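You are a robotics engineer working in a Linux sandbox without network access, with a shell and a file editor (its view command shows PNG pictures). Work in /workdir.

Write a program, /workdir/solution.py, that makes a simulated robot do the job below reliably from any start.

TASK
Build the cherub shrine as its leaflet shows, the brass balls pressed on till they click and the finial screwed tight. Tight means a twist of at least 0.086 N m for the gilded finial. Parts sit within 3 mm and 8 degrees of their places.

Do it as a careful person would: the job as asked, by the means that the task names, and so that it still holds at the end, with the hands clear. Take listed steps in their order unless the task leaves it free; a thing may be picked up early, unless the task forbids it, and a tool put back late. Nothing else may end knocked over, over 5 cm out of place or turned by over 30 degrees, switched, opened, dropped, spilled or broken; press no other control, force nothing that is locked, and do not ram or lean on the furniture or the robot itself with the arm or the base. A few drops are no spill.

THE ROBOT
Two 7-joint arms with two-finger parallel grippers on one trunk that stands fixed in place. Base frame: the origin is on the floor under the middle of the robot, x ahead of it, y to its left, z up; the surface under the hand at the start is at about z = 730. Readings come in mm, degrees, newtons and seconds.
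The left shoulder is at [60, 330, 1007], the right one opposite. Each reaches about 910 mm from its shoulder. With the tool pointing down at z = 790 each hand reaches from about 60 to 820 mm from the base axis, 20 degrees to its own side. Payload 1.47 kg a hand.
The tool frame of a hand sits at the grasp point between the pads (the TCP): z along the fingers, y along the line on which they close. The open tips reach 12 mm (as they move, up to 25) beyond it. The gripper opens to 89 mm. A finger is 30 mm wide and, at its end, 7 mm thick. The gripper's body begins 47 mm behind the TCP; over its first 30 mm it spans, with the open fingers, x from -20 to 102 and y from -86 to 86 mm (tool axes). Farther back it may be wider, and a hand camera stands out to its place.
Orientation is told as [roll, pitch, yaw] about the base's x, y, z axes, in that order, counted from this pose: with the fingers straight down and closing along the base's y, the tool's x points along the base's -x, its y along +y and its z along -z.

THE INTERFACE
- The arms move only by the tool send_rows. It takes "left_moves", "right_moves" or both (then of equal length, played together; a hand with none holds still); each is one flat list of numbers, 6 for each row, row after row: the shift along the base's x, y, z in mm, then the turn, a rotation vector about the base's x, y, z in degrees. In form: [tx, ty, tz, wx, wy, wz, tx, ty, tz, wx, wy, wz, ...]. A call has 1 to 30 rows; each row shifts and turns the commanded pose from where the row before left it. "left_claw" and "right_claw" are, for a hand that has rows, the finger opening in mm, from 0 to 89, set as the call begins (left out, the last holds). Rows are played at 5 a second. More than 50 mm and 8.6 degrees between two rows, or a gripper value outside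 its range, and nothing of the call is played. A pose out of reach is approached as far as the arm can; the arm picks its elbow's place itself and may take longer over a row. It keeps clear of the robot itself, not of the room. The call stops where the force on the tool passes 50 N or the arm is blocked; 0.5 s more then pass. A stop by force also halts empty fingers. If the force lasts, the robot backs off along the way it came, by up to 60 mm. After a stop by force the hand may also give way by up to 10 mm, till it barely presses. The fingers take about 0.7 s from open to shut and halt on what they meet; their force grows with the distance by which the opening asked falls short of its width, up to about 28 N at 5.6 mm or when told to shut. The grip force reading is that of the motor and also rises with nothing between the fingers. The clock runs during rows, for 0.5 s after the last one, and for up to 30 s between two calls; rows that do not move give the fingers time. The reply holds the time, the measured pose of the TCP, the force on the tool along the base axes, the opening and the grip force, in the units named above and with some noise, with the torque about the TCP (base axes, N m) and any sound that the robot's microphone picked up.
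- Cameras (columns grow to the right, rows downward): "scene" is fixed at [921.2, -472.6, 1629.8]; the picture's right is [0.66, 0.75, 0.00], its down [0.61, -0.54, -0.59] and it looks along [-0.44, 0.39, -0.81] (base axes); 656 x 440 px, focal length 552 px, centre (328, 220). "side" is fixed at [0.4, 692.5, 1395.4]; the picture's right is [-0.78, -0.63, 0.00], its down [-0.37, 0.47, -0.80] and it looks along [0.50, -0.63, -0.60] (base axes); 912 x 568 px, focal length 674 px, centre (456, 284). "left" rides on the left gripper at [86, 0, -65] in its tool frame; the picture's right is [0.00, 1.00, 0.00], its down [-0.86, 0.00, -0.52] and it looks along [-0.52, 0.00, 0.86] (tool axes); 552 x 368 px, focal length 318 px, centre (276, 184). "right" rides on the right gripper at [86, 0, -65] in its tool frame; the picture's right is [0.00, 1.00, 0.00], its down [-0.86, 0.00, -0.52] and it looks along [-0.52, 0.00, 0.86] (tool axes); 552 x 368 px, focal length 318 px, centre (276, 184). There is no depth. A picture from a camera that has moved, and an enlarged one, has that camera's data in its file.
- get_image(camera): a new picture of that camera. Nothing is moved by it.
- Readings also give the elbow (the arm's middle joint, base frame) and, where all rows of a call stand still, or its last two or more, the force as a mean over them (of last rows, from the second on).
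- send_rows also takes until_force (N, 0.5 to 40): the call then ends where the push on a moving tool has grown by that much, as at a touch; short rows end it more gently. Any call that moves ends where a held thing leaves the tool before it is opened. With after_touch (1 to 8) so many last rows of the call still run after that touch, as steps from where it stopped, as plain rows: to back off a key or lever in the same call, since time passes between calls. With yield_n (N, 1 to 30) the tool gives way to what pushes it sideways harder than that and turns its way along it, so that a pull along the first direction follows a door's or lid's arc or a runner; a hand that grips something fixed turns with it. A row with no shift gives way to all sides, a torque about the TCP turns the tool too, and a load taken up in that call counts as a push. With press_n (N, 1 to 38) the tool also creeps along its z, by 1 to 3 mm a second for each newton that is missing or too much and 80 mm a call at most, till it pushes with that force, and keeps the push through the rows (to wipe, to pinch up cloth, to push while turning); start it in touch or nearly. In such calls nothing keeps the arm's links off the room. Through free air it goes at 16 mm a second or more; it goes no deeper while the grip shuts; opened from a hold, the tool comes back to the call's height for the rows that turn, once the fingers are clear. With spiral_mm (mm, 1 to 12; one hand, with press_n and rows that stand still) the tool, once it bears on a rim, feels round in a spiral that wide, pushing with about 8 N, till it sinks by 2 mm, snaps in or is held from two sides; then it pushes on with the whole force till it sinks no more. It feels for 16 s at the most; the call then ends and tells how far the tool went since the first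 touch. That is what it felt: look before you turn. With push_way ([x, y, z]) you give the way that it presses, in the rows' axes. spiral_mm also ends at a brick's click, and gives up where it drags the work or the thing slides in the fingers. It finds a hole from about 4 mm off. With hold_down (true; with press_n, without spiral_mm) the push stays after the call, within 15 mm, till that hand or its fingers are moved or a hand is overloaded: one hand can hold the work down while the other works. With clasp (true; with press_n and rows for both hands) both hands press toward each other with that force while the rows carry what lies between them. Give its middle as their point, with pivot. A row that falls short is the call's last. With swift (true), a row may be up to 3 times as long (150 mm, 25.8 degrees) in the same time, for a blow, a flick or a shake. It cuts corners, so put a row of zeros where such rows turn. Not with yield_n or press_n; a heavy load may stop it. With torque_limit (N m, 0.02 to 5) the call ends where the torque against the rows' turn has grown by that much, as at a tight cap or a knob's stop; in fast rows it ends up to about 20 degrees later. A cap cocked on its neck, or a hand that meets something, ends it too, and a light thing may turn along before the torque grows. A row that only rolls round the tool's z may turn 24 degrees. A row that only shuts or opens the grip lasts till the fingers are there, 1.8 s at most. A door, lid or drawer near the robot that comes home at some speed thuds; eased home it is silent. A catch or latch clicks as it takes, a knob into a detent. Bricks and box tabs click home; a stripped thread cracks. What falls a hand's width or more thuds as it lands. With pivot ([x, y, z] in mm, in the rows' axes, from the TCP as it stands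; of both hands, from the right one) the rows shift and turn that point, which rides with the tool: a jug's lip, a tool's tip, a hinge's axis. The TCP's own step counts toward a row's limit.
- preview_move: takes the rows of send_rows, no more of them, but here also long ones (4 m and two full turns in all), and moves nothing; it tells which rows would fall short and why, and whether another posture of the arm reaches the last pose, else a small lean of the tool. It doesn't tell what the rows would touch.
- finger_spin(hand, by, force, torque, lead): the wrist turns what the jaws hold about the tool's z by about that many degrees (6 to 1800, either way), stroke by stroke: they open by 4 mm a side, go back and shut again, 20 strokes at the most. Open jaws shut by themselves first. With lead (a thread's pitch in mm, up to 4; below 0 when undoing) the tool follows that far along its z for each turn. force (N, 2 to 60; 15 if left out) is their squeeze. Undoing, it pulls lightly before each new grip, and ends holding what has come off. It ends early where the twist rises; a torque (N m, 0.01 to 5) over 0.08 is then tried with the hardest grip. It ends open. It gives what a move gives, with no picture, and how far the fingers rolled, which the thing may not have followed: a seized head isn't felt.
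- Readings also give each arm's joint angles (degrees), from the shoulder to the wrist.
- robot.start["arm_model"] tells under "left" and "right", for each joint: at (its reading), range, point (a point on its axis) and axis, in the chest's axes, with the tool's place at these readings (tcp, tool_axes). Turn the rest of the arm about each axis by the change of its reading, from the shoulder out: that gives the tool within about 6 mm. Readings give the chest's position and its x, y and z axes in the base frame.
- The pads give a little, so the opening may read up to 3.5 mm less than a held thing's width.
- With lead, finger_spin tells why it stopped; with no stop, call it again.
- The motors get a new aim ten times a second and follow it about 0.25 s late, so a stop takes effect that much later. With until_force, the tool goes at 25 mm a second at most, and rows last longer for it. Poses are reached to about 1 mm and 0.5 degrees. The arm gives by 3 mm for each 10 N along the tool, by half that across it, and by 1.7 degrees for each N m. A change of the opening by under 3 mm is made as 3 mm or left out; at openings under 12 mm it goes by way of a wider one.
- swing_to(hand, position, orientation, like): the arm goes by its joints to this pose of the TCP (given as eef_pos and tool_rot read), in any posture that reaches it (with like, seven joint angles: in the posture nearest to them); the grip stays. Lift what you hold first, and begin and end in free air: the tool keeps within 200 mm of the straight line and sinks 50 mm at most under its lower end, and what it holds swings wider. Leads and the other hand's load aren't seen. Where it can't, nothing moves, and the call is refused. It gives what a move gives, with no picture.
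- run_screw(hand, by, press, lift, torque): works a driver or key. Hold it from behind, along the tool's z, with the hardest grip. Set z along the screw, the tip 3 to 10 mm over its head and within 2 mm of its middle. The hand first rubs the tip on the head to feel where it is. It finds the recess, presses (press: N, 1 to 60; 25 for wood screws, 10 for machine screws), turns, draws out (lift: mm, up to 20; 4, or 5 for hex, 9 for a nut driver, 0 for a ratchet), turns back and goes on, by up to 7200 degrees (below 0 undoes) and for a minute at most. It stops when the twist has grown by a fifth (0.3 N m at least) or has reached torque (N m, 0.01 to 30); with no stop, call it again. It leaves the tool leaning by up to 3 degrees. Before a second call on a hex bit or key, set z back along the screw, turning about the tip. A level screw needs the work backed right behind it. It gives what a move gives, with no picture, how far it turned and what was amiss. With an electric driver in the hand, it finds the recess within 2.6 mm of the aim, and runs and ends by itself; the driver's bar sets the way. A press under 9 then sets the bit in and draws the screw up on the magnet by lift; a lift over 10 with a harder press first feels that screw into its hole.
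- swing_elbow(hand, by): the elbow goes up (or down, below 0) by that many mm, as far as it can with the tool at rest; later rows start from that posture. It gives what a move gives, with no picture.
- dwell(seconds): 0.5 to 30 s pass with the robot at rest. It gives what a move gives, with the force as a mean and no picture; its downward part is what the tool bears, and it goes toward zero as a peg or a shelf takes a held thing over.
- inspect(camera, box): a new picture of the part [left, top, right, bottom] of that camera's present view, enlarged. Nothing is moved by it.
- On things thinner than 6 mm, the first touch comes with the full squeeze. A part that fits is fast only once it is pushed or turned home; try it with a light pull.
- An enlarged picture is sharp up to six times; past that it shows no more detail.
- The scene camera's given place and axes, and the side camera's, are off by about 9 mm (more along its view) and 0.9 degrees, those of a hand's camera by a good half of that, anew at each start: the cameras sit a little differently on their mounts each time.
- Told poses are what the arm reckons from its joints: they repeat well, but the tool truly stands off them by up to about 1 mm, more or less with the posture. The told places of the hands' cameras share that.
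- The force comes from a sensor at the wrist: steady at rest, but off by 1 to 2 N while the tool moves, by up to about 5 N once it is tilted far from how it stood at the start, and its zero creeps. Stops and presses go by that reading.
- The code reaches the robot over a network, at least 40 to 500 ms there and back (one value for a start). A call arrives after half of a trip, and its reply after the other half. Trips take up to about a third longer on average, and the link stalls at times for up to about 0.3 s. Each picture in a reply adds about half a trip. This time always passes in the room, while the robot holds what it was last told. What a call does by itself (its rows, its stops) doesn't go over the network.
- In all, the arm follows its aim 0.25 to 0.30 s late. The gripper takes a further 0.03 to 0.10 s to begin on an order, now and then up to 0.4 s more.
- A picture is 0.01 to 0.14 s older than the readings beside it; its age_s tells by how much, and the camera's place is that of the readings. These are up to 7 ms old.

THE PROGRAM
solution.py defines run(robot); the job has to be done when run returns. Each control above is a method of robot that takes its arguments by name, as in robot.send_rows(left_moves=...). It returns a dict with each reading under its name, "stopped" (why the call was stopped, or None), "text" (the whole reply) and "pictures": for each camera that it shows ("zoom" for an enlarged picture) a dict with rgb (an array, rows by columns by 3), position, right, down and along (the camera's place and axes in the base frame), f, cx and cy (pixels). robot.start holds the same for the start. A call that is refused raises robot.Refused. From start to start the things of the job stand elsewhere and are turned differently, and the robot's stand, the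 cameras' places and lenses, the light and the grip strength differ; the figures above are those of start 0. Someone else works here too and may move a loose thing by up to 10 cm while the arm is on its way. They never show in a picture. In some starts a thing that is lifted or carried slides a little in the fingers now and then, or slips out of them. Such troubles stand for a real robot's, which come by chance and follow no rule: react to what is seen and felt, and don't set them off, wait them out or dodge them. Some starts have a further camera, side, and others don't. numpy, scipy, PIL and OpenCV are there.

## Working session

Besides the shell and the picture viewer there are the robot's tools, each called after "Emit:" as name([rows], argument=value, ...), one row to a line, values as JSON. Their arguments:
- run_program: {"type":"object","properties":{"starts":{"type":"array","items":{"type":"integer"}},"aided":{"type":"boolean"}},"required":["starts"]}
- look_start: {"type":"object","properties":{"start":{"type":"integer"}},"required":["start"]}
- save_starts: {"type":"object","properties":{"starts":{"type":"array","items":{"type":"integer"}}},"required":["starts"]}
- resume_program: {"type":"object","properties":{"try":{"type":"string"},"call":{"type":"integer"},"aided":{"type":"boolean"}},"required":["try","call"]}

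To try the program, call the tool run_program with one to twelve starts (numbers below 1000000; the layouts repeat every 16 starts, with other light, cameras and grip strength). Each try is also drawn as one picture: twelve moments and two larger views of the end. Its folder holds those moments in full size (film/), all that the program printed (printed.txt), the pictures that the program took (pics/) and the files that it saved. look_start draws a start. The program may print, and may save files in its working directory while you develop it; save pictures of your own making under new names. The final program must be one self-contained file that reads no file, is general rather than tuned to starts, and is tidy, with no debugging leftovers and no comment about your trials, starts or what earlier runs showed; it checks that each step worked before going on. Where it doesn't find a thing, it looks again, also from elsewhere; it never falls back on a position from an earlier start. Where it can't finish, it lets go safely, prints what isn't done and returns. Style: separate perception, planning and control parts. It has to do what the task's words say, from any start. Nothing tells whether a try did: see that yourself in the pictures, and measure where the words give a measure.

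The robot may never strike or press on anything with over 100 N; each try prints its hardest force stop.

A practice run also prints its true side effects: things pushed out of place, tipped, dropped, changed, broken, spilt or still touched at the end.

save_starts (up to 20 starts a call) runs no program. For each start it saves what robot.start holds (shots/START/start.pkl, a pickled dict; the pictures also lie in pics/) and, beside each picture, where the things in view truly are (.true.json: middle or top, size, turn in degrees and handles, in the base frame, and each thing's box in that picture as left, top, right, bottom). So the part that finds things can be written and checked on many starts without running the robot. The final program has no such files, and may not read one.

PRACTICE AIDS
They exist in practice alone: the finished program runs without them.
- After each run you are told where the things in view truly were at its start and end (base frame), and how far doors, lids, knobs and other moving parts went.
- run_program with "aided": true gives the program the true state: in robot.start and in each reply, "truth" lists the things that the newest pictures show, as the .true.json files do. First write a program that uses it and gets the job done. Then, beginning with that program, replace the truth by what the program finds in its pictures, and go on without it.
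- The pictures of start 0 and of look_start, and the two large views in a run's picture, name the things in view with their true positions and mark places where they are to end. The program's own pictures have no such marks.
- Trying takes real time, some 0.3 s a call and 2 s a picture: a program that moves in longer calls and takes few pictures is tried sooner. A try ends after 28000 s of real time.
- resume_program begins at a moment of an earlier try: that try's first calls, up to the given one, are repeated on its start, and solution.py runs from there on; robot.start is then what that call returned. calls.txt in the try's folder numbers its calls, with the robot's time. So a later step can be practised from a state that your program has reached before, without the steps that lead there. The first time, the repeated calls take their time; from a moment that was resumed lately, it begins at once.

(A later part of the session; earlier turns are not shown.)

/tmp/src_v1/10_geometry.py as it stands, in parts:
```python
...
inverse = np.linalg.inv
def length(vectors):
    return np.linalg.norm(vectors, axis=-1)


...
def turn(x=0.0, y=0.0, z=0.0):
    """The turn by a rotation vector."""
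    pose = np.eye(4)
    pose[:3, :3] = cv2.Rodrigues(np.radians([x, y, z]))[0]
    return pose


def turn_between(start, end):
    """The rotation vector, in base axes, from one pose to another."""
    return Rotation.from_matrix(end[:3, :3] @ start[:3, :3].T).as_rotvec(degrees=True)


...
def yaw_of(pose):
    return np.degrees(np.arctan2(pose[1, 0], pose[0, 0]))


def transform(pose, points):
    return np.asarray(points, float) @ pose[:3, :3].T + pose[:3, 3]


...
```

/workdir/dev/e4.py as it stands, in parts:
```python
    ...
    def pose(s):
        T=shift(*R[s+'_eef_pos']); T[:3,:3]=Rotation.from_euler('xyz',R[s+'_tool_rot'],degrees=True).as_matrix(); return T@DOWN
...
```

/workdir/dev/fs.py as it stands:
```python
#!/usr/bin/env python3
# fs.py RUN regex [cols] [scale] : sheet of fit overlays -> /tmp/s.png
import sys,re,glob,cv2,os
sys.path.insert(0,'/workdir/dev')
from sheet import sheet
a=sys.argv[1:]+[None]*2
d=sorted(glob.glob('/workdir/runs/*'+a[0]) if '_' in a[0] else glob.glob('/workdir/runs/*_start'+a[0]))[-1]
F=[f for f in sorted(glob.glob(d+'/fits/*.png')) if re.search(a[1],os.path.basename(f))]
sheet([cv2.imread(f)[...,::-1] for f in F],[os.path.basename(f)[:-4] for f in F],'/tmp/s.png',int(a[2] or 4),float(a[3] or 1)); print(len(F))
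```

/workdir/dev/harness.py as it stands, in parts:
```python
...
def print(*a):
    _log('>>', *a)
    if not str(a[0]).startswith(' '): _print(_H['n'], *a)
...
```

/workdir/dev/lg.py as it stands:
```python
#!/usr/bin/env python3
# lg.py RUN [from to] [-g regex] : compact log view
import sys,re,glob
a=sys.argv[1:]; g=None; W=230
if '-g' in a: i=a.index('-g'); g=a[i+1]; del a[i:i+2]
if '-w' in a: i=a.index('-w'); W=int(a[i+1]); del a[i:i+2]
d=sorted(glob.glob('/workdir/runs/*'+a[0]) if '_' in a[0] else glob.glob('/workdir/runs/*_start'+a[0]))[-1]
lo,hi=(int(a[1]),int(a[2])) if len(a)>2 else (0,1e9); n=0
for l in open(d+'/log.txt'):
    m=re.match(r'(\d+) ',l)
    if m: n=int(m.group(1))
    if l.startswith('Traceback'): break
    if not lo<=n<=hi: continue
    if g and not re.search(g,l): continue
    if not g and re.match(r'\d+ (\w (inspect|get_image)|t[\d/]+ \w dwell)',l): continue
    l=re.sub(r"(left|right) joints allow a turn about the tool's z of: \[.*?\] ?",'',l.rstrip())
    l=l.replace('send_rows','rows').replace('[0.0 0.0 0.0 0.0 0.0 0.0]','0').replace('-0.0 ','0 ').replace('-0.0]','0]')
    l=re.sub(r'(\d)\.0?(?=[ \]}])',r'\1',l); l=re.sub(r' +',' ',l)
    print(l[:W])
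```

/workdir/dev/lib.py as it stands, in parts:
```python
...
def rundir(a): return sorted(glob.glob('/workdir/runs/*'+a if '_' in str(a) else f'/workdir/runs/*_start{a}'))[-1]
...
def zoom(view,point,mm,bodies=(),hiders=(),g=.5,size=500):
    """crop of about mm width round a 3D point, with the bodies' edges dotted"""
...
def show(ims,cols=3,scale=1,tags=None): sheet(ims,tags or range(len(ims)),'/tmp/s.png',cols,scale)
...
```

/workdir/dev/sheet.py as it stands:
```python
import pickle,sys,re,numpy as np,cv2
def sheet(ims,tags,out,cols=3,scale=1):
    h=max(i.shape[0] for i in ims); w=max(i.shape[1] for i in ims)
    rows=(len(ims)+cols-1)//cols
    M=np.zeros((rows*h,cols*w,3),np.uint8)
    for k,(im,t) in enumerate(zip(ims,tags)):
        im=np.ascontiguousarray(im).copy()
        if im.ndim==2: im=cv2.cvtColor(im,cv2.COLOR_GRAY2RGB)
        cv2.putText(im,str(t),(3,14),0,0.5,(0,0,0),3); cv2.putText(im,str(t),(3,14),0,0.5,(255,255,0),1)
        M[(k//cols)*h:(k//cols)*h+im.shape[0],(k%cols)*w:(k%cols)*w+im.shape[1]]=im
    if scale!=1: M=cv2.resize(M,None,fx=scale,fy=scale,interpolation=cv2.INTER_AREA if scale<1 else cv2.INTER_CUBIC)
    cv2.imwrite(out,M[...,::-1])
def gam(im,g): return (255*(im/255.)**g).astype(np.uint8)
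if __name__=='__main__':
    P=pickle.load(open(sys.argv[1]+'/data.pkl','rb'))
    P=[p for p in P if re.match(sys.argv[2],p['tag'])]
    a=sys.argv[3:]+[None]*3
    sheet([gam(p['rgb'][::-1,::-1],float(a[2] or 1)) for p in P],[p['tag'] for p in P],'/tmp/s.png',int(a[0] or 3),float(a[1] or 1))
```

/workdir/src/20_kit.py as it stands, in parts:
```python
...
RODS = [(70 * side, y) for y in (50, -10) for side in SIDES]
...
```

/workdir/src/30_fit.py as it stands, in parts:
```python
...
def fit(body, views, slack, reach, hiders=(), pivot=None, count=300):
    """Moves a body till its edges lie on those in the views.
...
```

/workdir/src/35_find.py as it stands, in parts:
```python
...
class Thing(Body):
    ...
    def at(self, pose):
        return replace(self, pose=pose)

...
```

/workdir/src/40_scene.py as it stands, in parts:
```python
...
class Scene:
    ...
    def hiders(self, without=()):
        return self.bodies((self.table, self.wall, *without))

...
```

Emit:
run_program(starts=[0,1,8,14], aided=true)

```text
start 0: the program ran to its end; ended at 323 s after 169 calls; force stops 0; side effects: shrine leg3 is still touched; picture: runs/010_start0/film.png
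truly, at the start (base frame, mm): black plinth middle [530.0, -47.0, 777.0], turned -27.0 degrees; turned leg middle [350.0, -2.0, 757.0], turned -106.0 degrees; turned leg middle [401.0, 126.0, 757.0], turned 95.0 degrees; turned leg middle [485.0, 315.0, 757.0], turned 76.0 degrees; turned leg middle [287.0, 326.0, 740.0], turned 85.0 degrees; black deck middle [458.0, 214.0, 757.0], turned 164.0 degrees; gilded timer case middle [636.0, 278.0, 816.0], turned -100.0 degrees; cherub panel middle [608.0, -349.0, 807.0], turned -91.0 degrees; resin wing middle [603.0, -221.0, 775.0], turned -91.0 degrees; candle cup middle [565.0, -245.0, 753.0], turned 52.0 degrees; little candle middle [345.0, -230.0, 766.0], turned 93.0 degrees; resin wing middle [533.0, -220.0, 775.0], turned -91.0 degrees; candle cup middle [378.0, -85.0, 753.0], turned -155.0 degrees; little candle middle [519.0, -403.0, 766.0], turned 27.0 degrees; halo cog middle [618.0, 161.0, 748.0], turned 108.0 degrees; oval medallion middle [531.0, -338.0, 764.0], turned -91.0 degrees
truly, at the end (base frame, mm): black plinth middle [546.0, 19.0, 777.0], turned -27.0 degrees; turned leg middle [631.0, 31.0, 777.0], turned -150.0 degrees; turned leg middle [507.0, 95.0, 777.0], turned 109.0 degrees; turned leg middle [479.0, 42.0, 777.0], turned 46.0 degrees; turned leg middle [287.0, 326.0, 784.0], turned 85.0 degrees; black deck middle [458.0, 214.0, 757.0], turned 164.0 degrees; gilded timer case middle [636.0, 278.0, 816.0], turned -100.0 degrees; cherub panel middle [608.0, -349.0, 807.0], turned -91.0 degrees; resin wing middle [603.0, -221.0, 775.0], turned -91.0 degrees; candle cup middle [565.0, -245.0, 753.0], turned 52.0 degrees; little candle middle [345.0, -230.0, 766.0], turned 93.0 degrees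; resin wing middle [533.0, -220.0, 775.0], turned -91.0 degrees; candle cup middle [378.0, -85.0, 753.0], turned -155.0 degrees; little candle middle [519.0, -403.0, 766.0], turned 27.0 degrees; halo cog middle [618.0, 161.0, 748.0], turned 108.0 degrees; oval medallion middle [531.0, -338.0, 764.0], turned -91.0 degrees
78 Step 1: the shrine isn't where it was.
159 Step 4: swing_to was refused: it found no way there; nothing moved.
160 Step 4: swing_to was refused: it found no way there; nothing moved.
161 Step 4: swing_to was refused: it found no way there; nothing moved.
162 Step 4: swing_to was refused: it found no way there; nothing moved.
163 Step 4: swing_to was refused: it found no way there; nothing moved.
164 Step 4: swing_to was refused: it found no way there; nothing moved.
165 Step 4: swing_to was refused: it found no way there; nothing moved.
166 Step 4: swing_to was refused: it found no way there; nothing moved.
167 Step 4: swing_to was refused: it found no way there; nothing moved.
168 Step 4: swing_to was refused: it found no way there; nothing moved.
169 Step 4: swing_to was refused: it found no way there; nothing moved.
169 ^^^^^^^^^^^^^
  File "solution.py", line 1667, in go
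    self.travel(hand, goal)
    ~~~~~~~~~~~^^^^^^^^^^^^
  File "solution.py", line 1656, in travel
    hand.swing(pose)
    ~~~~~~~~~~^^^^^^
  File "solution.py", line 1592, in swing
    reply = self._move("swing_to", hand=self.side, position=goal[:3, 3].tolist(), orientation=angles.tolist(),
                       like=self.arm.postures(goal[None])[0][0].tolist())
  File "solution.py", line 1527, in _move
    reply = self.link.call(control, **arguments)
  File "solution.py", line 1494, in call
    raise Setback(f"{control} was refused: {refusal}") from refusal
<run_path>.Setback: swing_to was refused: it found no way there; nothing moved

calls 169 robot s 270.4 real 538 cpu 80

start 1: the program ran to its end; ended at 1155 s after 658 calls; force stops 0; side effects: none; picture: runs/010_start1/film.png
truly, at the start (base frame, mm): black plinth middle [525.0, 50.0, 777.0], turned -90.0 degrees; turned leg middle [539.0, 387.0, 757.0], turned -4.0 degrees; turned leg middle [440.0, 404.0, 757.0], turned -154.0 degrees; turned leg middle [372.0, 104.0, 757.0], turned -66.0 degrees; turned leg middle [573.0, 212.0, 757.0], turned -30.0 degrees; black deck middle [446.0, 289.0, 757.0], turned 10.0 degrees; gilded timer case middle [634.0, 394.0, 816.0], turned 62.0 degrees; cherub panel middle [617.0, -250.0, 807.0], turned -90.0 degrees; resin wing middle [610.0, -122.0, 775.0], turned -90.0 degrees; candle cup middle [611.0, -346.0, 742.0], turned 98.0 degrees; little candle middle [346.0, -170.0, 766.0], turned -177.0 degrees; resin wing middle [540.0, -122.0, 775.0], turned -90.0 degrees; candle cup middle [391.0, -1.0, 753.0], turned 172.0 degrees; little candle middle [466.0, -137.0, 766.0], turned 149.0 degrees; halo cog middle [632.0, 161.0, 748.0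], turned 159.0 degrees; oval medallion middle [540.0, -240.0, 764.0], turned -90.0 degrees
truly, at the end (base frame, mm): black plinth middle [529.0, 52.0, 777.0], turned -90.0 degrees; turned leg middle [519.0, -19.0, 777.0], turned -124.0 degrees; turned leg middle [579.0, -19.0, 777.0], turned -124.0 degrees; turned leg middle [580.0, 122.0, 777.0], turned 84.0 degrees; turned leg middle [520.0, 122.0, 777.0], turned 166.0 degrees; black deck middle [549.0, 51.0, 807.0], turned -90.0 degrees; gilded timer case middle [557.0, 51.0, 870.0], turned -89.0 degrees; cherub panel middle [520.0, 50.0, 861.0], turned -89.0 degrees; resin wing middle [563.0, -35.0, 913.0], turned -89.0 degrees; candle cup middle [481.0, -14.0, 773.0], turned -8.0 degrees; little candle middle [481.0, -15.0, 797.0], turned -27.0 degrees; resin wing middle [559.0, 137.0, 913.0], turned 91.0 degrees; candle cup middle [482.0, 118.0, 773.0], turned -84.0 degrees; little candle middle [481.0, 118.0, 797.0], turned 14.0 degrees; halo cog middle [557.0, 51.0, 927.0], turned -50.0 degrees; oval medallion middle [477.0, 52.0, 775.0], turned -90.0 degrees
341 Step 10: the timer case doesn't go into its seat.
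calls 658 robot s 1154.9 real 2776 cpu 52

start 8: the program ran to its end; ended at 717 s after 449 calls; force stops 0; side effects: none; picture: runs/010_start8/film.png
truly, at the start (base frame, mm): black plinth middle [472.0, 100.0, 777.0], turned -89.0 degrees; turned leg middle [313.0, 464.0, 757.0], turned 88.0 degrees; turned leg middle [368.0, 147.0, 757.0], turned -175.0 degrees; turned leg middle [274.0, 177.0, 757.0], turned 131.0 degrees; turned leg middle [281.0, 108.0, 757.0], turned 108.0 degrees; black deck middle [424.0, 324.0, 757.0], turned -89.0 degrees; gilded timer case middle [556.0, 434.0, 816.0], turned 31.0 degrees; cherub panel middle [567.0, -199.0, 807.0], turned -89.0 degrees; resin wing middle [559.0, -71.0, 775.0], turned -89.0 degrees; candle cup middle [337.0, -301.0, 741.0], turned 178.0 degrees; little candle middle [302.0, -35.0, 766.0], turned 171.0 degrees; resin wing middle [489.0, -72.0, 775.0], turned -89.0 degrees; candle cup middle [357.0, -92.0, 753.0], turned -6.0 degrees; little candle middle [334.0, -198.0, 766.0], turned 20.0 degrees; halo cog middle [508.0, 236.0, 748.0], turned -166.0 degrees; oval medallion middle [490.0, -190.0, 764.0], turned -89.0 degrees
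truly, at the end (base frame, mm): black plinth middle [474.0, 101.0, 777.0], turned -89.0 degrees; turned leg middle [465.0, 31.0, 777.0], turned 133.0 degrees; turned leg middle [463.0, 171.0, 777.0], turned -176.0 degrees; turned leg middle [523.0, 171.0, 777.0], turned 146.0 degrees; turned leg middle [525.0, 32.0, 777.0], turned 79.0 degrees; black deck middle [494.0, 101.0, 807.0], turned -89.0 degrees; gilded timer case middle [502.0, 101.0, 870.0], turned -90.0 degrees; cherub panel middle [465.0, 101.0, 861.0], turned -89.0 degrees; resin wing middle [506.0, 187.0, 913.0], turned 90.0 degrees; candle cup middle [337.0, -301.0, 741.0], turned 178.0 degrees; little candle middle [302.0, -35.0, 766.0], turned 171.0 degrees; resin wing middle [507.0, 15.0, 913.0], turned -90.0 degrees; candle cup middle [358.0, -91.0, 753.0], turned -6.0 degrees; little candle middle [334.0, -198.0, 766.0], turned 20.0 degrees; halo cog middle [502.0, 101.0, 927.0], turned -61.0 degrees; oval medallion middle [491.0, -190.0, 764.0], turned -89.0 degrees
414 Step 14: the left arm has no clear way.
439 Step 15: swing_to was refused: it found no way there; nothing moved.
440 Step 15: swing_to was refused: it found no way there; nothing moved.
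441 Step 15: swing_to was refused: it found no way there; nothing moved.
442 Step 15: swing_to was refused: it found no way there; nothing moved.
443 Step 15: swing_to was refused: it found no way there; nothing moved.
444 Step 15: swing_to was refused: it found no way there; nothing moved.
445 Step 15: swing_to was refused: it found no way there; nothing moved.
446 Step 15: swing_to was refused: it found no way there; nothing moved.
447 Step 15: swing_to was refused: it found no way there; nothing moved.
448 Step 15: swing_to was refused: it found no way there; nothing moved.
449 Step 15: swing_to was refused: it found no way there; nothing moved.
449 ^^^^^^^^^^^^^
  File "solution.py", line 1667, in go
    self.travel(hand, goal)
    ~~~~~~~~~~~^^^^^^^^^^^^
  File "solution.py", line 1656, in travel
    hand.swing(pose)
    ~~~~~~~~~~^^^^^^
  File "solution.py", line 1592, in swing
    reply = self._move("swing_to", hand=self.side, position=goal[:3, 3].tolist(), orientation=angles.tolist(),
                       like=self.arm.postures(goal[None])[0][0].tolist())
  File "solution.py", line 1527, in _move
    reply = self.link.call(control, **arguments)
  File "solution.py", line 1494, in call
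    raise Setback(f"{control} was refused: {refusal}") from refusal
<run_path>.Setback: swing_to was refused: it found no way there; nothing moved

calls 449 robot s 689.4 real 1672 cpu 69

start 14: the program ran to its end; ended at 512 s after 315 calls; force stops 0; side effects: shrine deck is still touched; picture: runs/010_start14/film.png
truly, at the start (base frame, mm): black plinth middle [396.0, 18.0, 777.0], turned 13.0 degrees; turned leg middle [564.0, 194.0, 757.0], turned -23.0 degrees; turned leg middle [355.0, 306.0, 757.0], turned -47.0 degrees; turned leg middle [339.0, 156.0, 757.0], turned -133.0 degrees; turned leg middle [427.0, 145.0, 757.0], turned -96.0 degrees; black deck middle [514.0, 337.0, 757.0], turned 93.0 degrees; gilded timer case middle [602.0, 335.0, 816.0], turned -90.0 degrees; cherub panel middle [617.0, -250.0, 807.0], turned -90.0 degrees; resin wing middle [610.0, -122.0, 775.0], turned -90.0 degrees; candle cup middle [421.0, -338.0, 742.0], turned -45.0 degrees; little candle middle [478.0, -360.0, 754.0], turned 18.0 degrees; resin wing middle [540.0, -122.0, 775.0], turned -90.0 degrees; candle cup middle [642.0, -34.0, 753.0], turned 92.0 degrees; little candle middle [532.0, -179.0, 766.0], turned 89.0 degrees; halo cog middle [612.0, 145.0, 748.0], turned 159.0 degrees; oval medallion middle [540.0, -240.0, 764.0], turned -90.0 degrees
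truly, at the end (base frame, mm): black plinth middle [395.0, 26.0, 777.0], turned 16.0 degrees; turned leg middle [448.0, 93.0, 777.0], turned 55.0 degrees; turned leg middle [330.0, -3.0, 777.0], turned -73.0 degrees; turned leg middle [314.0, 55.0, 777.0], turned -84.0 degrees; turned leg middle [464.0, 36.0, 777.0], turned 117.0 degrees; black deck middle [389.0, 46.0, 828.0], turned 16.0 degrees; gilded timer case middle [602.0, 335.0, 816.0], turned -90.0 degrees; cherub panel middle [617.0, -250.0, 807.0], turned -90.0 degrees; resin wing middle [610.0, -122.0, 775.0], turned -90.0 degrees; candle cup middle [421.0, -338.0, 742.0], turned -45.0 degrees; little candle middle [478.0, -360.0, 754.0], turned 18.0 degrees; resin wing middle [540.0, -122.0, 775.0], turned -90.0 degrees; candle cup middle [642.0, -34.0, 753.0], turned 92.0 degrees; little candle middle [532.0, -179.0, 766.0], turned 89.0 degrees; halo cog middle [612.0, 145.0, 748.0], turned 159.0 degrees; oval medallion middle [540.0, -240.0, 764.0], turned -90.0 degrees
176 Step 5: the deck doesn't go into its seat.
189 Step 5: the deck doesn't go into its seat.
202 Step 5: the deck doesn't go into its seat.
216 Step 5: the deck doesn't go into its seat.
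233 Step 5: the deck doesn't go into its seat.
248 Step 5: the deck doesn't go into its seat.
261 Step 5: the deck doesn't go into its seat.
274 Step 5: the deck doesn't go into its seat.
289 Step 5: the deck doesn't go into its seat.
302 Step 5: the deck doesn't go into its seat.
315 Step 5: the deck doesn't go into its seat.
315  **k)
                                 ~^^^^^^^^^
  File "solution.py", line 1935, in do
    return self.seat(hand, step, move.place)
           ~~~~~~~~~^^^^^^^^^^^^^^^^^^^^^^^^
  File "solution.py", line 2057, in g
    t = time.process_time(); r = f(*a, **k)
                                 ~^^^^^^^^^
  File "solution.py", line 1909, in seat
    self.insert(hand, step, near)
    ~~~~~~~~~~~^^^^^^^^^^^^^^^^^^
  File "solution.py", line 2057, in g
    t = time.process_time(); r = f(*a, **k)
                                 ~^^^^^^^^^
  File "solution.py", line 1878, in insert
    raise Setback(f"the {kind.name} doesn't go into its seat")
<run_path>.Setback: the deck doesn't go into its seat

calls 315 robot s 511.7 real 1100 cpu 35
```

```bash
cd /workdir; dev/lg.py 010_start1 -g '^>>' -w 90 | grep -v spun;  dev/lg.py 010_start1 -g 'finger_spin' -w 600
```

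```text
>> peck leg 0 [ -0.25 -0.14 -48.37 0.13 0.16 -0.1 ]
>> peck leg 1 [ -1.05 -0.04 -48.87 -0.13 -0.42 0.4 ]
>> peck leg 2 [ -0.55 0.06 -48.07 -0.33 -0.06 -0.1 ]
>> peck leg 3 [-1.35 -0.74 -0.47 -0.26 0.06 -0.1 ]
>> peck leg 0 [-0.34 0.17 -0.57 0.12 0.01 0 ]
>> peck leg 0 [-0.08 0.25 -0.35 0.03 0.04 0.2 ]
>> peck leg 0 [ 0.05 0.01 -0 0.13 0.49 -0.1 ]
>> peck deck 0 [-0.11 1 -0.73 -0.31 0.21 0.22]
>> peck ball 0 [-0.43 -0.29 -2.95 -0.17 -0.42 0.4 ]
>> pressed [] 37.2
>> peck ball 0 [-0.55 0.18 -2.25 -0.03 -0.08 -0.2 ]
>> pressed ['snap'] 19.7
>> peck ball 0 [-0.64 0.1 -2.73 0.24 0.18 0.09]
>> pressed ['snap'] 33.699999999999996
>> peck ball 0 [-0.74 0.09 -3.22 0.04 0.3 0 ]
>> pressed [] 39.4
>> peck timer case 0 [ 0.54 -0.2 -9.86 0.06 -0.1 0.36]
>> peck timer case 1 [ 0.34 0.3 -9.76 0.06 -0.2 0.36]
>> Step 10: the timer case doesn't go into its seat.
>> peck timer case 0 [-0.45 0.21 -1.06 0.04 -0.12 -0.32]
>> peck cherub panel 0 [-0.36 0.41 -8.45 -0.03 0.11 0.15]
>> peck cherub panel 1 [ 0.54 -0.49 0.35 -0.03 0.11 0.15]
>> peck wing 0 [-0.43 -0.03 -1.25 0.04 0.04 0.02]
>> peck wing 0 [-0.49 -0.16 -0.83 0.09 -0.1 -0.19]
>> peck cog 0 [-0.55 0.07 -2.31 -0.17 0.25 -0.1 ]
>> peck finial 0 [ 0.55 0.51 -8.41 -0.16 0.03 0.21]
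>> peck cup 0 [ 0.09 -0.14 -0.9 0.24 -0.12 -0.06]
>> peck cup 0 [-0.33 0.06 -0.75 -0.26 -0.36 -0.07]
>> peck candle 0 [-0.56 -0.13 0.22 0.07 -0.41 -0.1 ]
>> peck candle 0 [-0.42 0.63 0.14 -0.01 -0.12 -0 ]
>> peck medallion 0 [ 0.35 -0.03 0.09 -0.42 0.34 0.13]
529 t858/2052 l finger_spin {by: 1440 torque: 0.1 lead: 1} -> [556.3 50.1 964.9] [-0.4 2.6 -4.9] F[-0.2 -0.4 1.8] g38.8 fingers rolled: 920 strokes: 6
530 t918/2273 l finger_spin {by: 1440 torque: 0.1 lead: 1} -> [557.2 49.2 963.7] [-0.1 2.2 -15.4] F[0.1 -0.1 1.5] g38.8 fingers rolled: 910 strokes: 6
531 t954/2435 l finger_spin {by: 1440 torque: 0.1 lead: 1} -> [556.6 49.3 963] [2.4 0.3 75.5] F[0.1 -0.1 1.4] g38.8 T[0.02 0 0] fingers rolled: 308 strokes: 4 stopped: the twist at the wrist rose to the torque asked for
```

View /workdir/runs/010_start1/film.png

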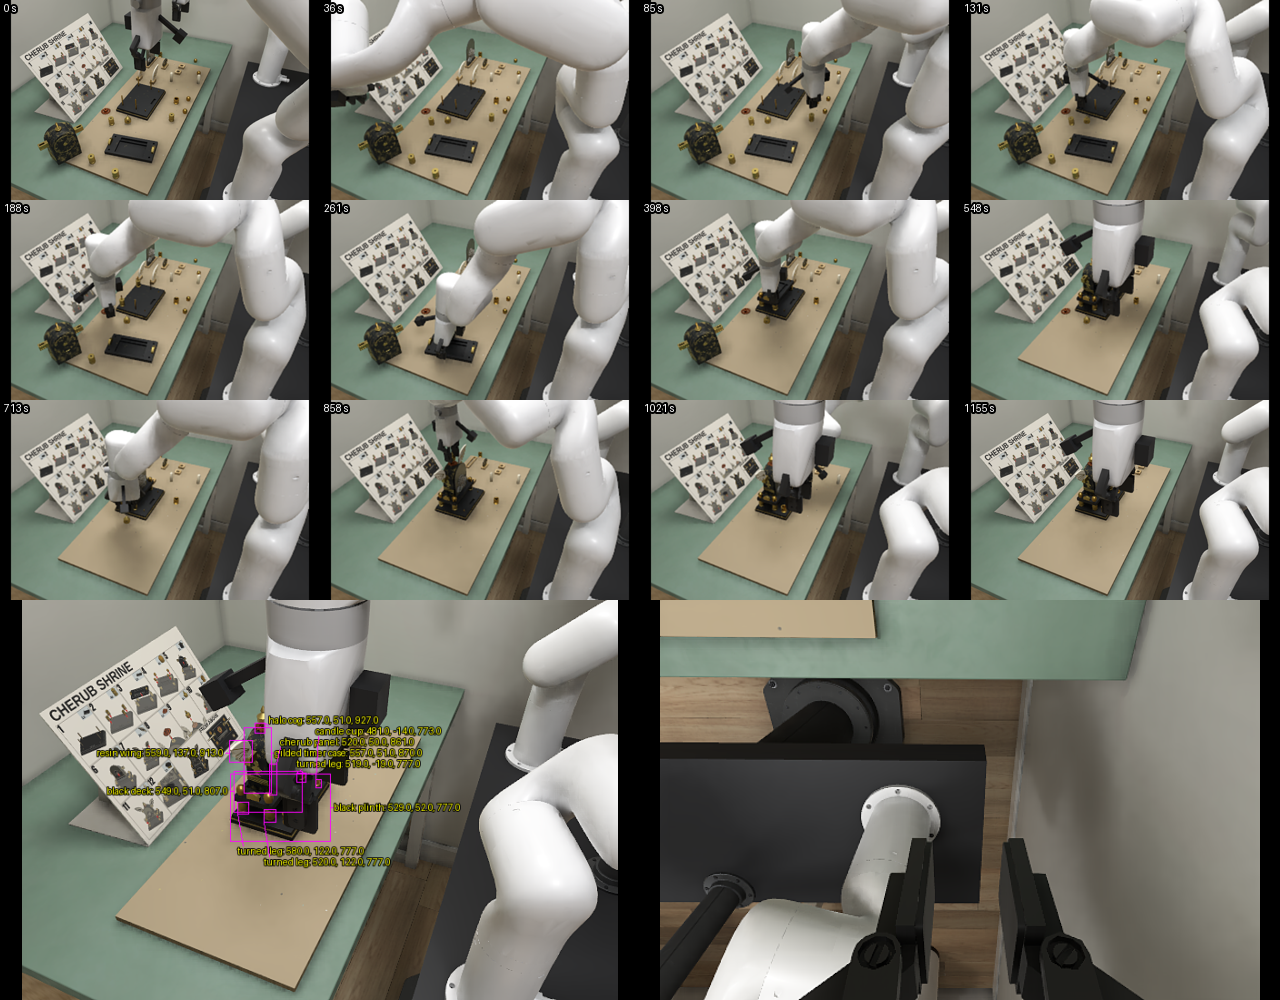

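```bash
cd /workdir; dev/lg.py 010_start1 -g 'CK.*(insert|screw)' | tr '\n' ' '; echo; dev/lg.py 010_start1 76 100 -g 'FIT|until'; dev/lg.py 010_start1 200 310 -g 'until_force: 7|2x\[0.0 0.0 -|claw: 30|1x.*g18.*F.*g1|check_seat' -w 170
```

```text
CK 83 insert leg CK 113 insert leg CK 134 insert leg CK 155 insert leg CK 179 insert deck CK 200 insert ball CK 232 insert ball CK 257 insert ball CK 288 insert ball CK 323 insert timer case CK 350 insert timer case CK 374 insert cherub panel CK 412 insert wing CK 437 insert wing CK 466 insert cog CK 526 insert finial CK 528 screw_on CK 551 insert cup CK 574 insert cup CK 597 insert candle CK 621 insert candle CK 645 insert medallion 
 FIT 0079_003_follow_host_plinth sup 0.73 ext 546 moved [-0.42 -0.38 0 0 -0 -0.07]
 FIT 0079_004_follow_host_plinth sup 0.72 ext 546 moved [-0.5 -0.44 0 0 -0 -0.07]
 FIT 0080_005_fit_held_leg sup 0.72 ext 148 moved [-0.66 0.1 -0.02 0.18 0.05 0.01]
 FIT 0080_006_fit_held_leg sup 0.75 ext 157 moved [-0.65 0.09 -0.02 0.17 0.09 0 ]
 FIT 0083_007_fit_held_leg sup 0.73 ext 94 moved [ 0.03 -0.01 0 0.09 -0.11 0 ]
 FIT 0083_008_follow_host_plinth sup 0.75 ext 668 moved [ 0.24 -0.33 0 0 -0 -0.05]
85 t112/165 l rows {until_force: 7 moves: 26x[0 0 -54 0 0 0]} -> [574.1 120.6 840.6] [0.1 -0.1 15.1] F[0 -0.2 -0.2] g20.8 T[0.03 0.01 0] stopped in row 9 (left hand): TOUCH
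88 t117/177 l rows {until_force: 7 moves: 27x[0 0 -55 0 0 0]} -> [574.9 120.5 841.1] [0.5 0.4 14.6] F[0.1 -0.3 -0.4] g20.8 T[0.05 0.03 -0.01] stopped in row 9 (left hand): TOUCH
91 t123/189 l rows {until_force: 7 moves: 27x[0 0 -54.9 0 0 0]} -> [574.4 120.4 840.3] [0.6 0 15.1] F[-0.1 -0.2 -0.1] g20.8 T[0.04 -0.02 0] stopped in row 10 (left hand): TOUCH
94 t131/212 l rows {until_force: 7 moves: 27x[0 0 -55.1 0 0 0]} -> [575.2 121.2 792.7] [0.5 -0.1 15.1] F[-1.6 0.4 3.7] g20.8
 FIT 0098_009_check_seat_leg sup 0.68 ext 189 moved [ 1.1 0.32 0 0 0 -0.02]
 FIT 0098_010_check_seat_leg sup 0.69 ext 189 moved [ 0.81 0.25 0.85 0.28 -0.05 -0.01]
202 t310/511 l rows {until_force: 7 moves: 12x[0 0 -11.7 0 0 0]} -> [575.9 121.8 833.8] [0.2 -1.6 149.6] F[0.1 -1.6 1.9] g18.9 T[0.07 -0.04 -0.01] stopped in row 12 (left
203 t311/517 l rows {moves: 2x[0 0 -3 0 0 0]} -> [576 121.9 833.7] [0.2 -1.3 149.6] F[-0.9 -1.4 5.5] g18.9
204 t312/524 l rows {moves: 2x[0 0 -3 0 0 0]} -> [576.2 121.7 833.6] [0.2 -1.3 149.6] F[-3.7 -0.4 10.9] g18.9
205 t314/532 l rows {moves: 2x[0 0 -3 0 0 0]} -> [576.3 121.6 833.4] [0.2 -1.3 149.6] F[-6.4 0.7 15.9] g18.9
206 t315/540 l rows {moves: 2x[0 0 -3 0 0 0]} -> [577 121.2 832.1] [0.1 -1.2 149.6] F[-5.7 1.1 17.4] g18.9
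207 t316/550 l rows {moves: 2x[0 0 -3 0 0 0]} -> [577.4 121 830.3] [0.2 -1 149.6] F[-4.9 -0.1 18.9] g18.9
208 t317/566 l rows {moves: 2x[0 0 -3 0 0 0]} -> [577.5 120.9 830.2] [0.2 -1 149.6] F[-8.2 1.4 23.4] g18.9
209 t318/580 l rows {moves: 2x[0 0 -3 0 0 0]} -> [577.7 120.9 830.1] [0.2 -0.9 149.5] F[-10.9 2.6 28.6] g18.9
210 t320/592 l rows {moves: 2x[0 0 -3 0 0 0]} -> [578.1 120.7 830] [0.2 -0.7 149.6] F[-12.2 3.9 33] g18.9
211 t321/604 l rows {moves: 2x[0 0 -2.6 0 0 0]} -> [578.4 120.6 829.9] [0.3 -0.5 149.5] F[-14 3.7 37.6] g18.9
212 t322/615 l rows {moves: 2x[0 0 -1.3 0 0 0]} -> [578.8 120.6 830.1] [0.3 -0.5 149.5] F[-14.7 3.9 39.5] g18.9
215 t326/651 l rows {moves: 2x0 claw: 30} -> [578 121.2 830.2] [0.1 -0.5 149.7] F[0 -0.7 0.8] g29.4
 FIT 0217_059_check_seat_ball sup 0.68 ext 52 moved [ 0.42 0.96 0 0 -0 -0.09]
 FIT 0217_060_check_seat_ball sup 0.68 ext 72 moved [1.23 0.45 2.27 1.81 2.21 0.04]
234 t355/712 l rows {until_force: 7 moves: 13x[0 0 -12.9 0 0 0]} -> [575.1 -19.1 832.7] [0.2 -1.7 15.2] F[-1.9 1.3 5.6] g18.9
235 t356/721 l rows {moves: 2x[0 0 -3 0 0 0]} -> [575.2 -19.1 832.6] [0.2 -1.7 15.2] F[-4.1 2.7 10] g18.9
236 t358/730 l rows {moves: 2x[0 0 -3 0 0 0]} -> [575.3 -19.1 832.4] [-0.1 -2.1 15.3] F[-3.9 2.7 13.7] g18.9
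237 t359/737 l rows {moves: 2x[0 0 -3 0 0 0]} -> [575.6 -19.2 831.9] [-0.2 -2.1 15.3] F[-5.1 3.8 16.8] g18.9
238 t360/753 l rows {moves: 2x[0 0 -3 0 0 0]} -> [575.8 -19.2 830.5] [0 -2 15.3] F[-8 6 20] g18.9 heard: snap
241 t364/799 l rows {moves: 2x0 claw: 30} -> [575.7 -19.2 830.5] [-0.1 -2 15.3] F[-0.1 -0.5 0.8] g29.4
 FIT 0243_069_check_seat_ball sup 0.66 ext 53 moved [ 0.62 0.15 0 -0 0 0.08]
 FIT 0243_070_check_seat_ball sup 0.71 ext 74 moved [-0.38 -0.07 2.36 0.53 -0.24 -0.2 ]
259 t394/856 l rows {until_force: 7 moves: 12x[0 0 -11.8 0 0 0]} -> [517.8 121.8 833.3] [0.3 -1.4 -165.1] F[-0.5 -0.6 1.9] g18.9 T[0.09 -0.03 0] stopped in row 12 (left h
260 t395/864 l rows {moves: 2x[0 0 -3 0 0 0]} -> [517.8 121.9 833.2] [0.4 -1.2 -165.1] F[-1.6 -0.6 5.9] g18.9
261 t396/872 l rows {moves: 2x[0 0 -3 0 0 0]} -> [517.9 121.8 833] [0.4 -1.2 -165.1] F[-4.3 0.4 11.8] g18.9
262 t397/880 l rows {moves: 2x[0 0 -3 0 0 0]} -> [518.1 121.8 832.5] [0.4 -1.2 -165.1] F[-6.4 1.5 16.8] g18.9
263 t398/888 l rows {moves: 2x[0 0 -3 0 0 0]} -> [518.7 121.7 830.2] [0.3 -1.3 -165.1] F[-5.1 1.8 17.3] g18.9
264 t400/903 l rows {moves: 2x[0 0 -3 0 0 0]} -> [518.8 121.7 830.2] [0.3 -1.3 -165.1] F[-8.4 3.3 23.1] g18.3
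265 t401/918 l rows {moves: 2x[0 0 -3 0 0 0]} -> [518.9 121.6 830.1] [0.3 -1.2 -165.1] F[-11.3 4.4 28.4] g18.3
266 t402/933 l rows {moves: 2x[0 0 -3 0 0 0]} -> [519 121.5 829.9] [0.3 -0.9 -165.1] F[-14.6 6 34.3] g18.3 heard: snap
269 t406/960 l rows {moves: 2x0 claw: 30} -> [518.2 121.9 830.5] [0.4 -1.1 -165] F[-0.1 -0.5 0.9] g29.4
 FIT 0271_079_check_seat_ball sup 0.62 ext 54 moved [-0.5 0.01 0 0 -0 -0.14]
 FIT 0271_080_check_seat_ball sup 0.71 ext 73 moved [ 0.94 0.36 3.13 0.65 0.2 -0.09]
275 t416/970 r rows {moves: 2x0 claw: 30} -> [417.6 -363.6 826.7] [0 0 149.8] F[0.6 0.3 1] g30.1
290 t439/1016 r rows {until_force: 7 moves: 13x[0 0 -12.3 0 0 0]} -> [518.5 -18.6 834] [-0.1 -1.9 150] F[0.6 0.4 1.5] g18.9 T[-0.09 0.08 0.01] stopped in row 13 (right ha
291 t440/1022 r rows {moves: 2x[0 0 -3 0 0 0]} -> [518.7 -18.5 833.9] [0.2 -2 150] F[0.1 -0.1 5.8] g18.9
292 t441/1029 r rows {moves: 2x[0 0 -3 0 0 0]} -> [518.7 -18.5 833.8] [0.1 -2 150] F[-2.1 -1.7 10.7] g18.9
293 t442/1038 r rows {moves: 2x[0 0 -3 0 0 0]} -> [518.8 -18.5 833.6] [0.1 -2 150] F[-4.3 -3.5 15.9] g18.9
294 t444/1047 r rows {moves: 2x[0 0 -3 0 0 0]} -> [518.8 -18.5 832.2] [0.1 -2 149.9] F[-5.4 -4.3 18.6] g18.9
295 t445/1059 r rows {moves: 2x[0 0 -3 0 0 0]} -> [519.1 -18.7 831.3] [0 -1.9 150] F[-7.1 -5.3 21.9] g18.9
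296 t446/1074 r rows {moves: 2x[0 0 -3 0 0 0]} -> [519.2 -18.6 831.2] [-0.1 -1.9 150] F[-9.5 -6.9 26.6] g18.9
297 t447/1089 r rows {moves: 2x[0 0 -3 0 0 0]} -> [519.3 -18.6 831.1] [-0.3 -1.7 150] F[-10.4 -7.8 30.9] g18.9
298 t448/1104 r rows {moves: 2x[0 0 -3 0 0 0]} -> [519.4 -18.5 830.9] [-0.4 -1.6 150] F[-13.5 -9.7 36.4] g18.9
299 t450/1119 r rows {moves: 2x[0 0 -1.7 0 0 0]} -> [519.6 -18.3 830.8] [-0.5 -1.5 150] F[-15.4 -10.9 39.9] g18.9
300 t451/1136 r rows {moves: 2x[0 0 -0.7 0 0 0]} -> [519.7 -18.3 831] [-0.5 -1.5 150] F[-14.8 -10.6 39.7] g18.9
303 t455/1177 r rows {moves: 2x0 claw: 30} -> [519.1 -18.5 831.2] [-0.6 -1.6 150] F[0.5 0.8 1] g29.4
 FIT 0305_089_check_seat_ball sup 0.51 ext 52 moved [-0.31 0.72 0 -0 -0 -0.07]
 FIT 0305_090_check_seat_ball sup 0.73 ext 73 moved [ 1.89 -0.56 4.79 0.91 -0.03 0.1 ]
```

```bash
cd /workdir/dev; ./lg.py 010_start1 100 180 -g 'follow_host|check_seat' -w 100; cat > /tmp/x.py <<'E'
from lib import *
R='010_start1'; ims=[]
for f in sorted(glob.glob(rundir(R)+'/fits/*follow_host_plinth.pkl'))[:12]:
    b,V,_,reach,H,k,r=ld(f)
    if reach!=.6: continue
    b=b.at(r.pose); held=V[-1].hiders[-1]
    p=min((transform(b.pose,(*q,70)) for q in RODS),key=lambda p:length(p-held.middle))
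    for v in V: ims.append(zoom(v,p,30,[b]+([held] if v is V[-1] else []),g=.7,size=400))
show(ims,4)
E
python3 - < /tmp/x.py
```

```text
 FIT 0109_013_follow_host_plinth sup 0.70 ext 1579 moved [ 1.92 1.12 0 0 0 -0.13]
 FIT 0109_014_follow_host_plinth sup 0.70 ext 1572 moved [ 2.12 1.22 0 0 0 -0.15]
 FIT 0113_018_follow_host_plinth sup 0.70 ext 1734 moved [ 0.08 -0.09 0 0 -0 -0.11]
 FIT 0118_019_check_seat_leg sup 0.71 ext 178 moved [0.21 0.21 0 0 0 0.03]
 FIT 0118_020_check_seat_leg sup 0.68 ext 185 moved [ 0.21 0.15 0.39 0.54 0.1 -0.01]
 FIT 0130_023_follow_host_plinth sup 0.78 ext 741 moved [-1.68 -0.4 0 0 0 -0.04]
 FIT 0130_024_follow_host_plinth sup 0.76 ext 742 moved [-1.87 -0.47 0 0 -0 -0.08]
 FIT 0134_028_follow_host_plinth sup 0.81 ext 845 moved [ 0.6 0.03 0 0 0 -0.01]
 FIT 0139_029_check_seat_leg sup 0.77 ext 175 moved [ 0.26 -0.06 0 0 0 -0.03]
 FIT 0139_030_check_seat_leg sup 0.80 ext 180 moved [ 0.2 -0.17 0.44 0.12 0.04 0.02]
 FIT 0151_033_follow_host_plinth sup 0.77 ext 1743 moved [ 0.91 0.2 0 0 -0 0.08]
 FIT 0151_034_follow_host_plinth sup 0.77 ext 1751 moved [ 0.99 0.17 0 0 -0 0.1 ]
 FIT 0155_038_follow_host_plinth sup 0.76 ext 1889 moved [ 0.18 -0.29 0 -0 -0 -0.06]
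 FIT 0162_039_check_seat_leg sup 0.64 ext 175 moved [0.35 0.37 0 0 0 0.02]
 FIT 0162_040_check_seat_leg sup 0.70 ext 179 moved [-0.05 0.4 0.98 0.32 -0.04 0.06]
 FIT 0175_043_follow_host_plinth sup 0.74 ext 881 moved [-0.66 0.76 0 -0 0 -0.06]
 FIT 0175_044_follow_host_plinth sup 0.75 ext 881 moved [-0.78 0.83 0 -0 0 -0.04]
 FIT 0179_048_follow_host_plinth sup 0.76 ext 995 moved [-0.22 0.05 0 -0 0 0.02]
```

View /tmp/s.png

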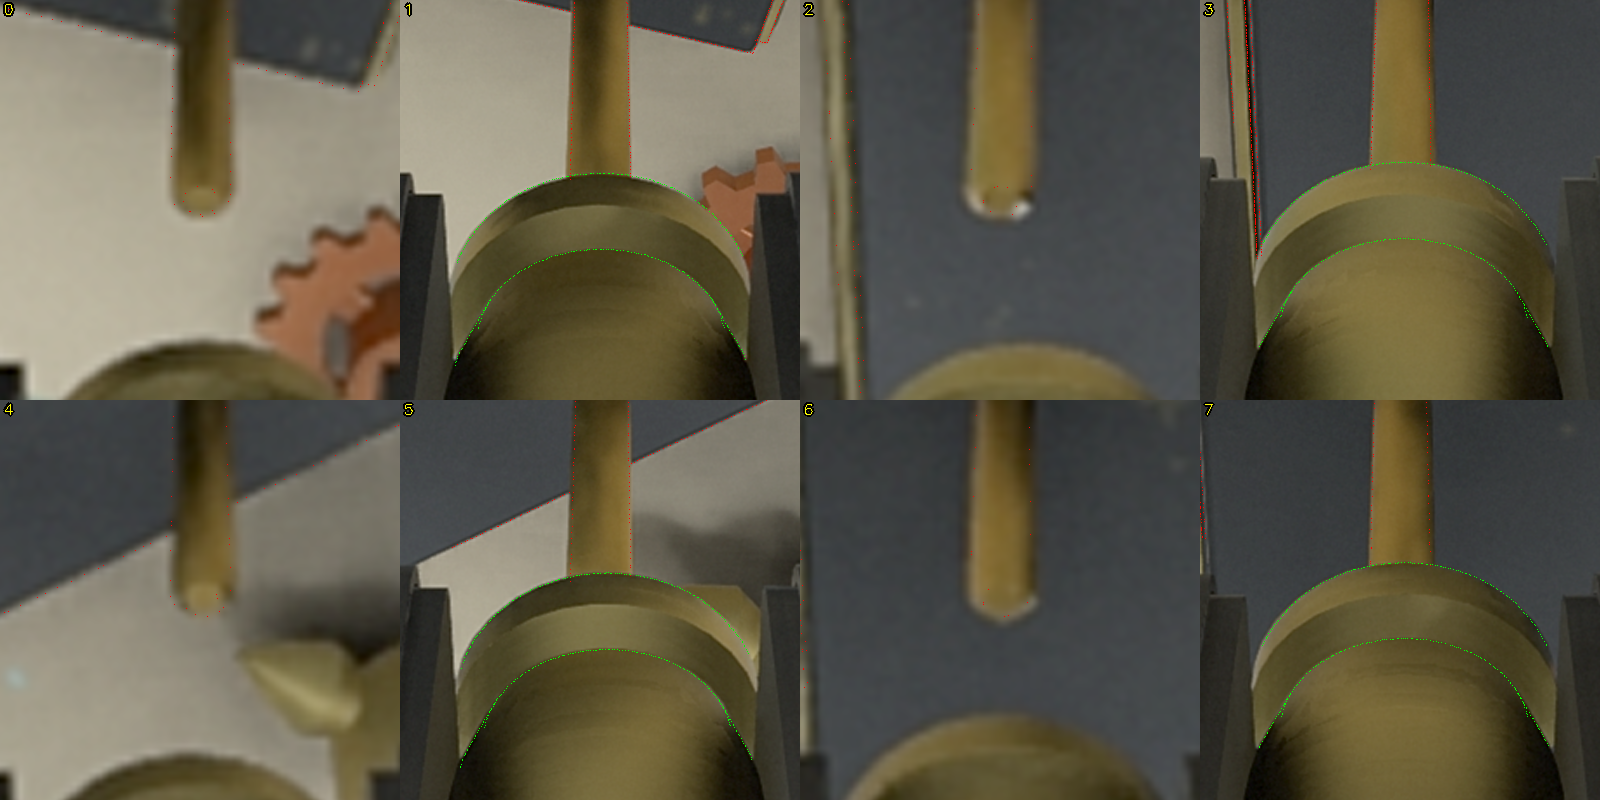

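```bash
cd /workdir/dev; cat > /tmp/x.py <<'E'
from lib import *
for R in ('010_start1','010_start8','010_start14','010_start0'):
  print(R); n=0
  for f in sorted(glob.glob(rundir(R)+'/fits/*follow_host_plinth.pkl')):
    b,V,_,reach,H,k,r=ld(f)
    if reach!=1 or r.extent<1100 or r.support<.5: continue
    b=b.at(r.pose); v=V[0]; v.doubt=0; p=transform(v.pose,(0,20,140))
    q=fit(b,V,[3,3,3,1,1,1],1,H,count=900)
    print(os.path.basename(f)[:8],'%.2f %.2f %.0f'%(r.support,q.support,q.extent),'cam rot',turn_between(b.pose,q.pose)@v.pose[:3,:3],'at mouth',(transform(q.pose@inverse(b.pose),p)-p)@turn(z=yaw_of(v.pose))[:3,:3])
    n+=1
    if n>5: break
E
python3 - < /tmp/x.py
```

```text
010_start1
0109_013 0.70 0.73 1713 cam rot [-0.32 -0.36 -0.03] at mouth [0.03 0.68 2.08]
0151_033 0.77 0.78 1834 cam rot [-0.49  0.27  0.11] at mouth [-0.44  0.38 -0.14]
0253_073 0.68 0.70 1611 cam rot [0.88 0.47 0.21] at mouth [-0.77 -1.07  0.56]
0284_083 0.54 0.69 1580 cam rot [0.03 0.12 0.35] at mouth [-1.12  1.58  1.99]
0368_113 0.59 0.69 1043 cam rot [-0.19 -0.69 -0.19] at mouth [2.01 0.35 0.07]
0432_137 0.82 0.84 1490 cam rot [0.11 0.54 0.38] at mouth [-2.51 -0.26  0.68]
010_start8
0081_003 0.74 0.75 1269 cam rot [0.22 0.26 0.1 ] at mouth [-0.44 -0.35 -0.11]
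0100_013 0.68 0.69 1669 cam rot [0.32 0.48 0.22] at mouth [-0.69 -0.49 -0.5 ]
0143_033 0.74 0.73 2217 cam rot [ 0.13 -0.1  -0.05] at mouth [ 0.36 -0.14  0.52]
0165_043 0.79 0.78 1175 cam rot [ 0.76 -1.09 -0.38] at mouth [ 1.29 -0.91 -1.03]
0246_073 0.80 0.83 995 cam rot [-0.64 -1.67 -0.76] at mouth [ 2.14  0.51 -1.73]
0276_083 0.62 0.73 1677 cam rot [ 1.64 -0.75 -0.43] at mouth [ 1.52 -1.87  1.05]
010_start14
0101_013 0.77 0.74 1701 cam rot [ 0.   -0.39 -0.14] at mouth [0.46 0.25 0.9 ]
010_start0
0137_025 0.80 0.82 1038 cam rot [-0.13 -0.48 -0.19] at mouth [ 0.74  0.02 -0.74]
```

```bash
cd /workdir/dev; ./lg.py 010_start14 -g 'TRUE.*(leg.* [5-9]|[a-z][^g] \[.* [2-9])$|Step|slip' | head -12;  ./lg.py 010_start14 150 190 -g 'FIT|peck|MOVE|until' -w 160; ./fs.py 010_start14 '^01(5[5-9]|6|70).*(deck|plinth)' 4
```

```text
 TRUE candle cup [642 -34 753] 92 0 2
 TRUE little candle [ 532 -179 766] 89 0 2
 TRUE turned leg [317 50 857] -88 0 5
 TRUE turned leg [317 51 836] -88 0 6
 TRUE turned leg [317 52 777] -87 0 7
 TRUE turned leg [453 83 857] 51 0 8
 TRUE turned leg [454 83 836] 51 0 9
 TRUE black deck [392 38 850] 13 2 2
 TRUE black deck [392 40 833] 12 2 3
>> Step 5: the deck doesn't go into its seat.
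>> Step 5: the deck doesn't go into its seat.
>> Step 5: the deck doesn't go into its seat.
150 t262/426 l rows {until_force: 7 moves: 27x[0 0 -55.2 0 0 0]} -> [466.3 23.7 792.2] [0.6 -0.2 -0.4] F[-0.3 0.4 2.6] g20.8
>> peck leg 0 [-0.45 0.01 -0.17 -0.25 -0.29 0.4 ]
 FIT 0153_039_check_seat_leg sup 0.68 ext 197 moved [-0.23 0.19 0 0 0 0.01]
 FIT 0153_040_check_seat_leg sup 0.67 ext 181 moved [-0.34 0.22 0.38 0.23 0.15 0.01]
MOVE left deck [514, 337, 757] up1 s0.71 -> [392 38 807] cost 12 w 8 lean 0 0.0
 FIT 0158_041_pick_deck sup 0.71 ext 1023 moved [ 0.42 0.88 0.38 -0 -0 0.07]
 FIT 0158_042_pick_deck sup 0.45 ext 1026 moved [-0.08 0.01 0.14 -0 -0 0.03]
160 t280/444 l rows {until_force: 6 moves: 15x[0.7 -0.5 -50.5 0 0.3 0]} -> [509.8 412.4 781.5] [0 -0.1 -176.4] F[0.3 -0.4 0.3] g18.4
 FIT 0166_043_follow_host_plinth sup 0.66 ext 613 moved [ 0.88 -0.34 -0 -0 0 -0.19]
 FIT 0166_044_follow_host_plinth sup 0.66 ext 618 moved [ 0.97 -0.39 -0 -0 0 -0.19]
 FIT 0167_045_fit_held_deck sup 0.34 ext 570 moved [ 2.37 0.09 0.51 0.39 -2.19 -0.79]
 FIT 0167_046_fit_held_deck sup 0.43 ext 571 moved [ 2.66 -0.51 2.25 1.63 2.97 -0.23]
 FIT 0170_047_fit_held_deck sup 0.45 ext 569 moved [-0.71 0.07 0.86 0.57 -0.32 0.39]
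 FIT 0170_048_follow_host_plinth sup 0.67 ext 947 moved [ 0.18 -0.03 -0 -0 0 0.06]
172 t297/476 l rows {until_force: 3 moves: 17x[0 0 -26.7 0 0 0]} -> [467.1 54.7 856.7] [2.1 -2.1 102.1] F[0 0.4 0.7] g8.1 T[-0.01 -0.03 0.01] stopped in row 3 (
>> peck deck 0 [ 0.21 0.21 -25.08 0.53 0.2 0.5 ]
175 t303/491 l rows {until_force: 3 moves: 17x[0 0 -24.5 0 0 0]} -> [467.9 52.5 836.5] [2.2 -2.7 102.5] F[0.4 0.4 1.1] g8.1 T[-0.07 -0.01 -0.02] stopped in row 
>> peck deck 1 [-0.59 2.41 -4.88 -0.03 -0.02 0.1 ]
 FIT 0179_049_follow_host_plinth sup 0.73 ext 419 moved [-0.29 -0.14 -0 -0 0 -0.02]
 FIT 0179_050_follow_host_plinth sup 0.74 ext 419 moved [-0.29 -0.14 -0 -0 0 -0.02]
 FIT 0180_051_fit_held_deck sup 0.47 ext 574 moved [-0.21 0.08 0.26 0.13 0.25 0.19]
 FIT 0180_052_fit_held_deck sup 0.48 ext 565 moved [-0.3 0 0.39 0.23 0.19 0.18]
 FIT 0183_053_fit_held_deck sup 0.49 ext 567 moved [-0.19 0.08 0.36 0.2 -0.14 0.06]
 FIT 0183_054_follow_host_plinth sup 0.72 ext 772 moved [ 0.22 0.04 -0 -0 0 0.12]
185 t316/515 l rows {until_force: 3 moves: 17x[0 0 -25.9 0 0 0]} -> [468.3 55.1 856.2] [2.7 -2.7 103] F[-0.1 0 1.1] g8.1 T[-0.02 -0.05 0.01] stopped in row 3 (l
>> peck deck 0 [ -0.77 -0.23 -24.42 0.12 -0.17 -0.06]
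188 t322/536 l rows {until_force: 3 moves: 17x[0 0 -24.9 0 0 0]} -> [468 53.1 836.3] [2.5 -2.8 103] F[0.1 1.2 0.5] g8.1 T[-0.04 -0.05 -0.17] stopped in row 13 (
>> peck deck 1 [-0.47 1.77 -4.52 -0.02 0 -0.05]
8
```

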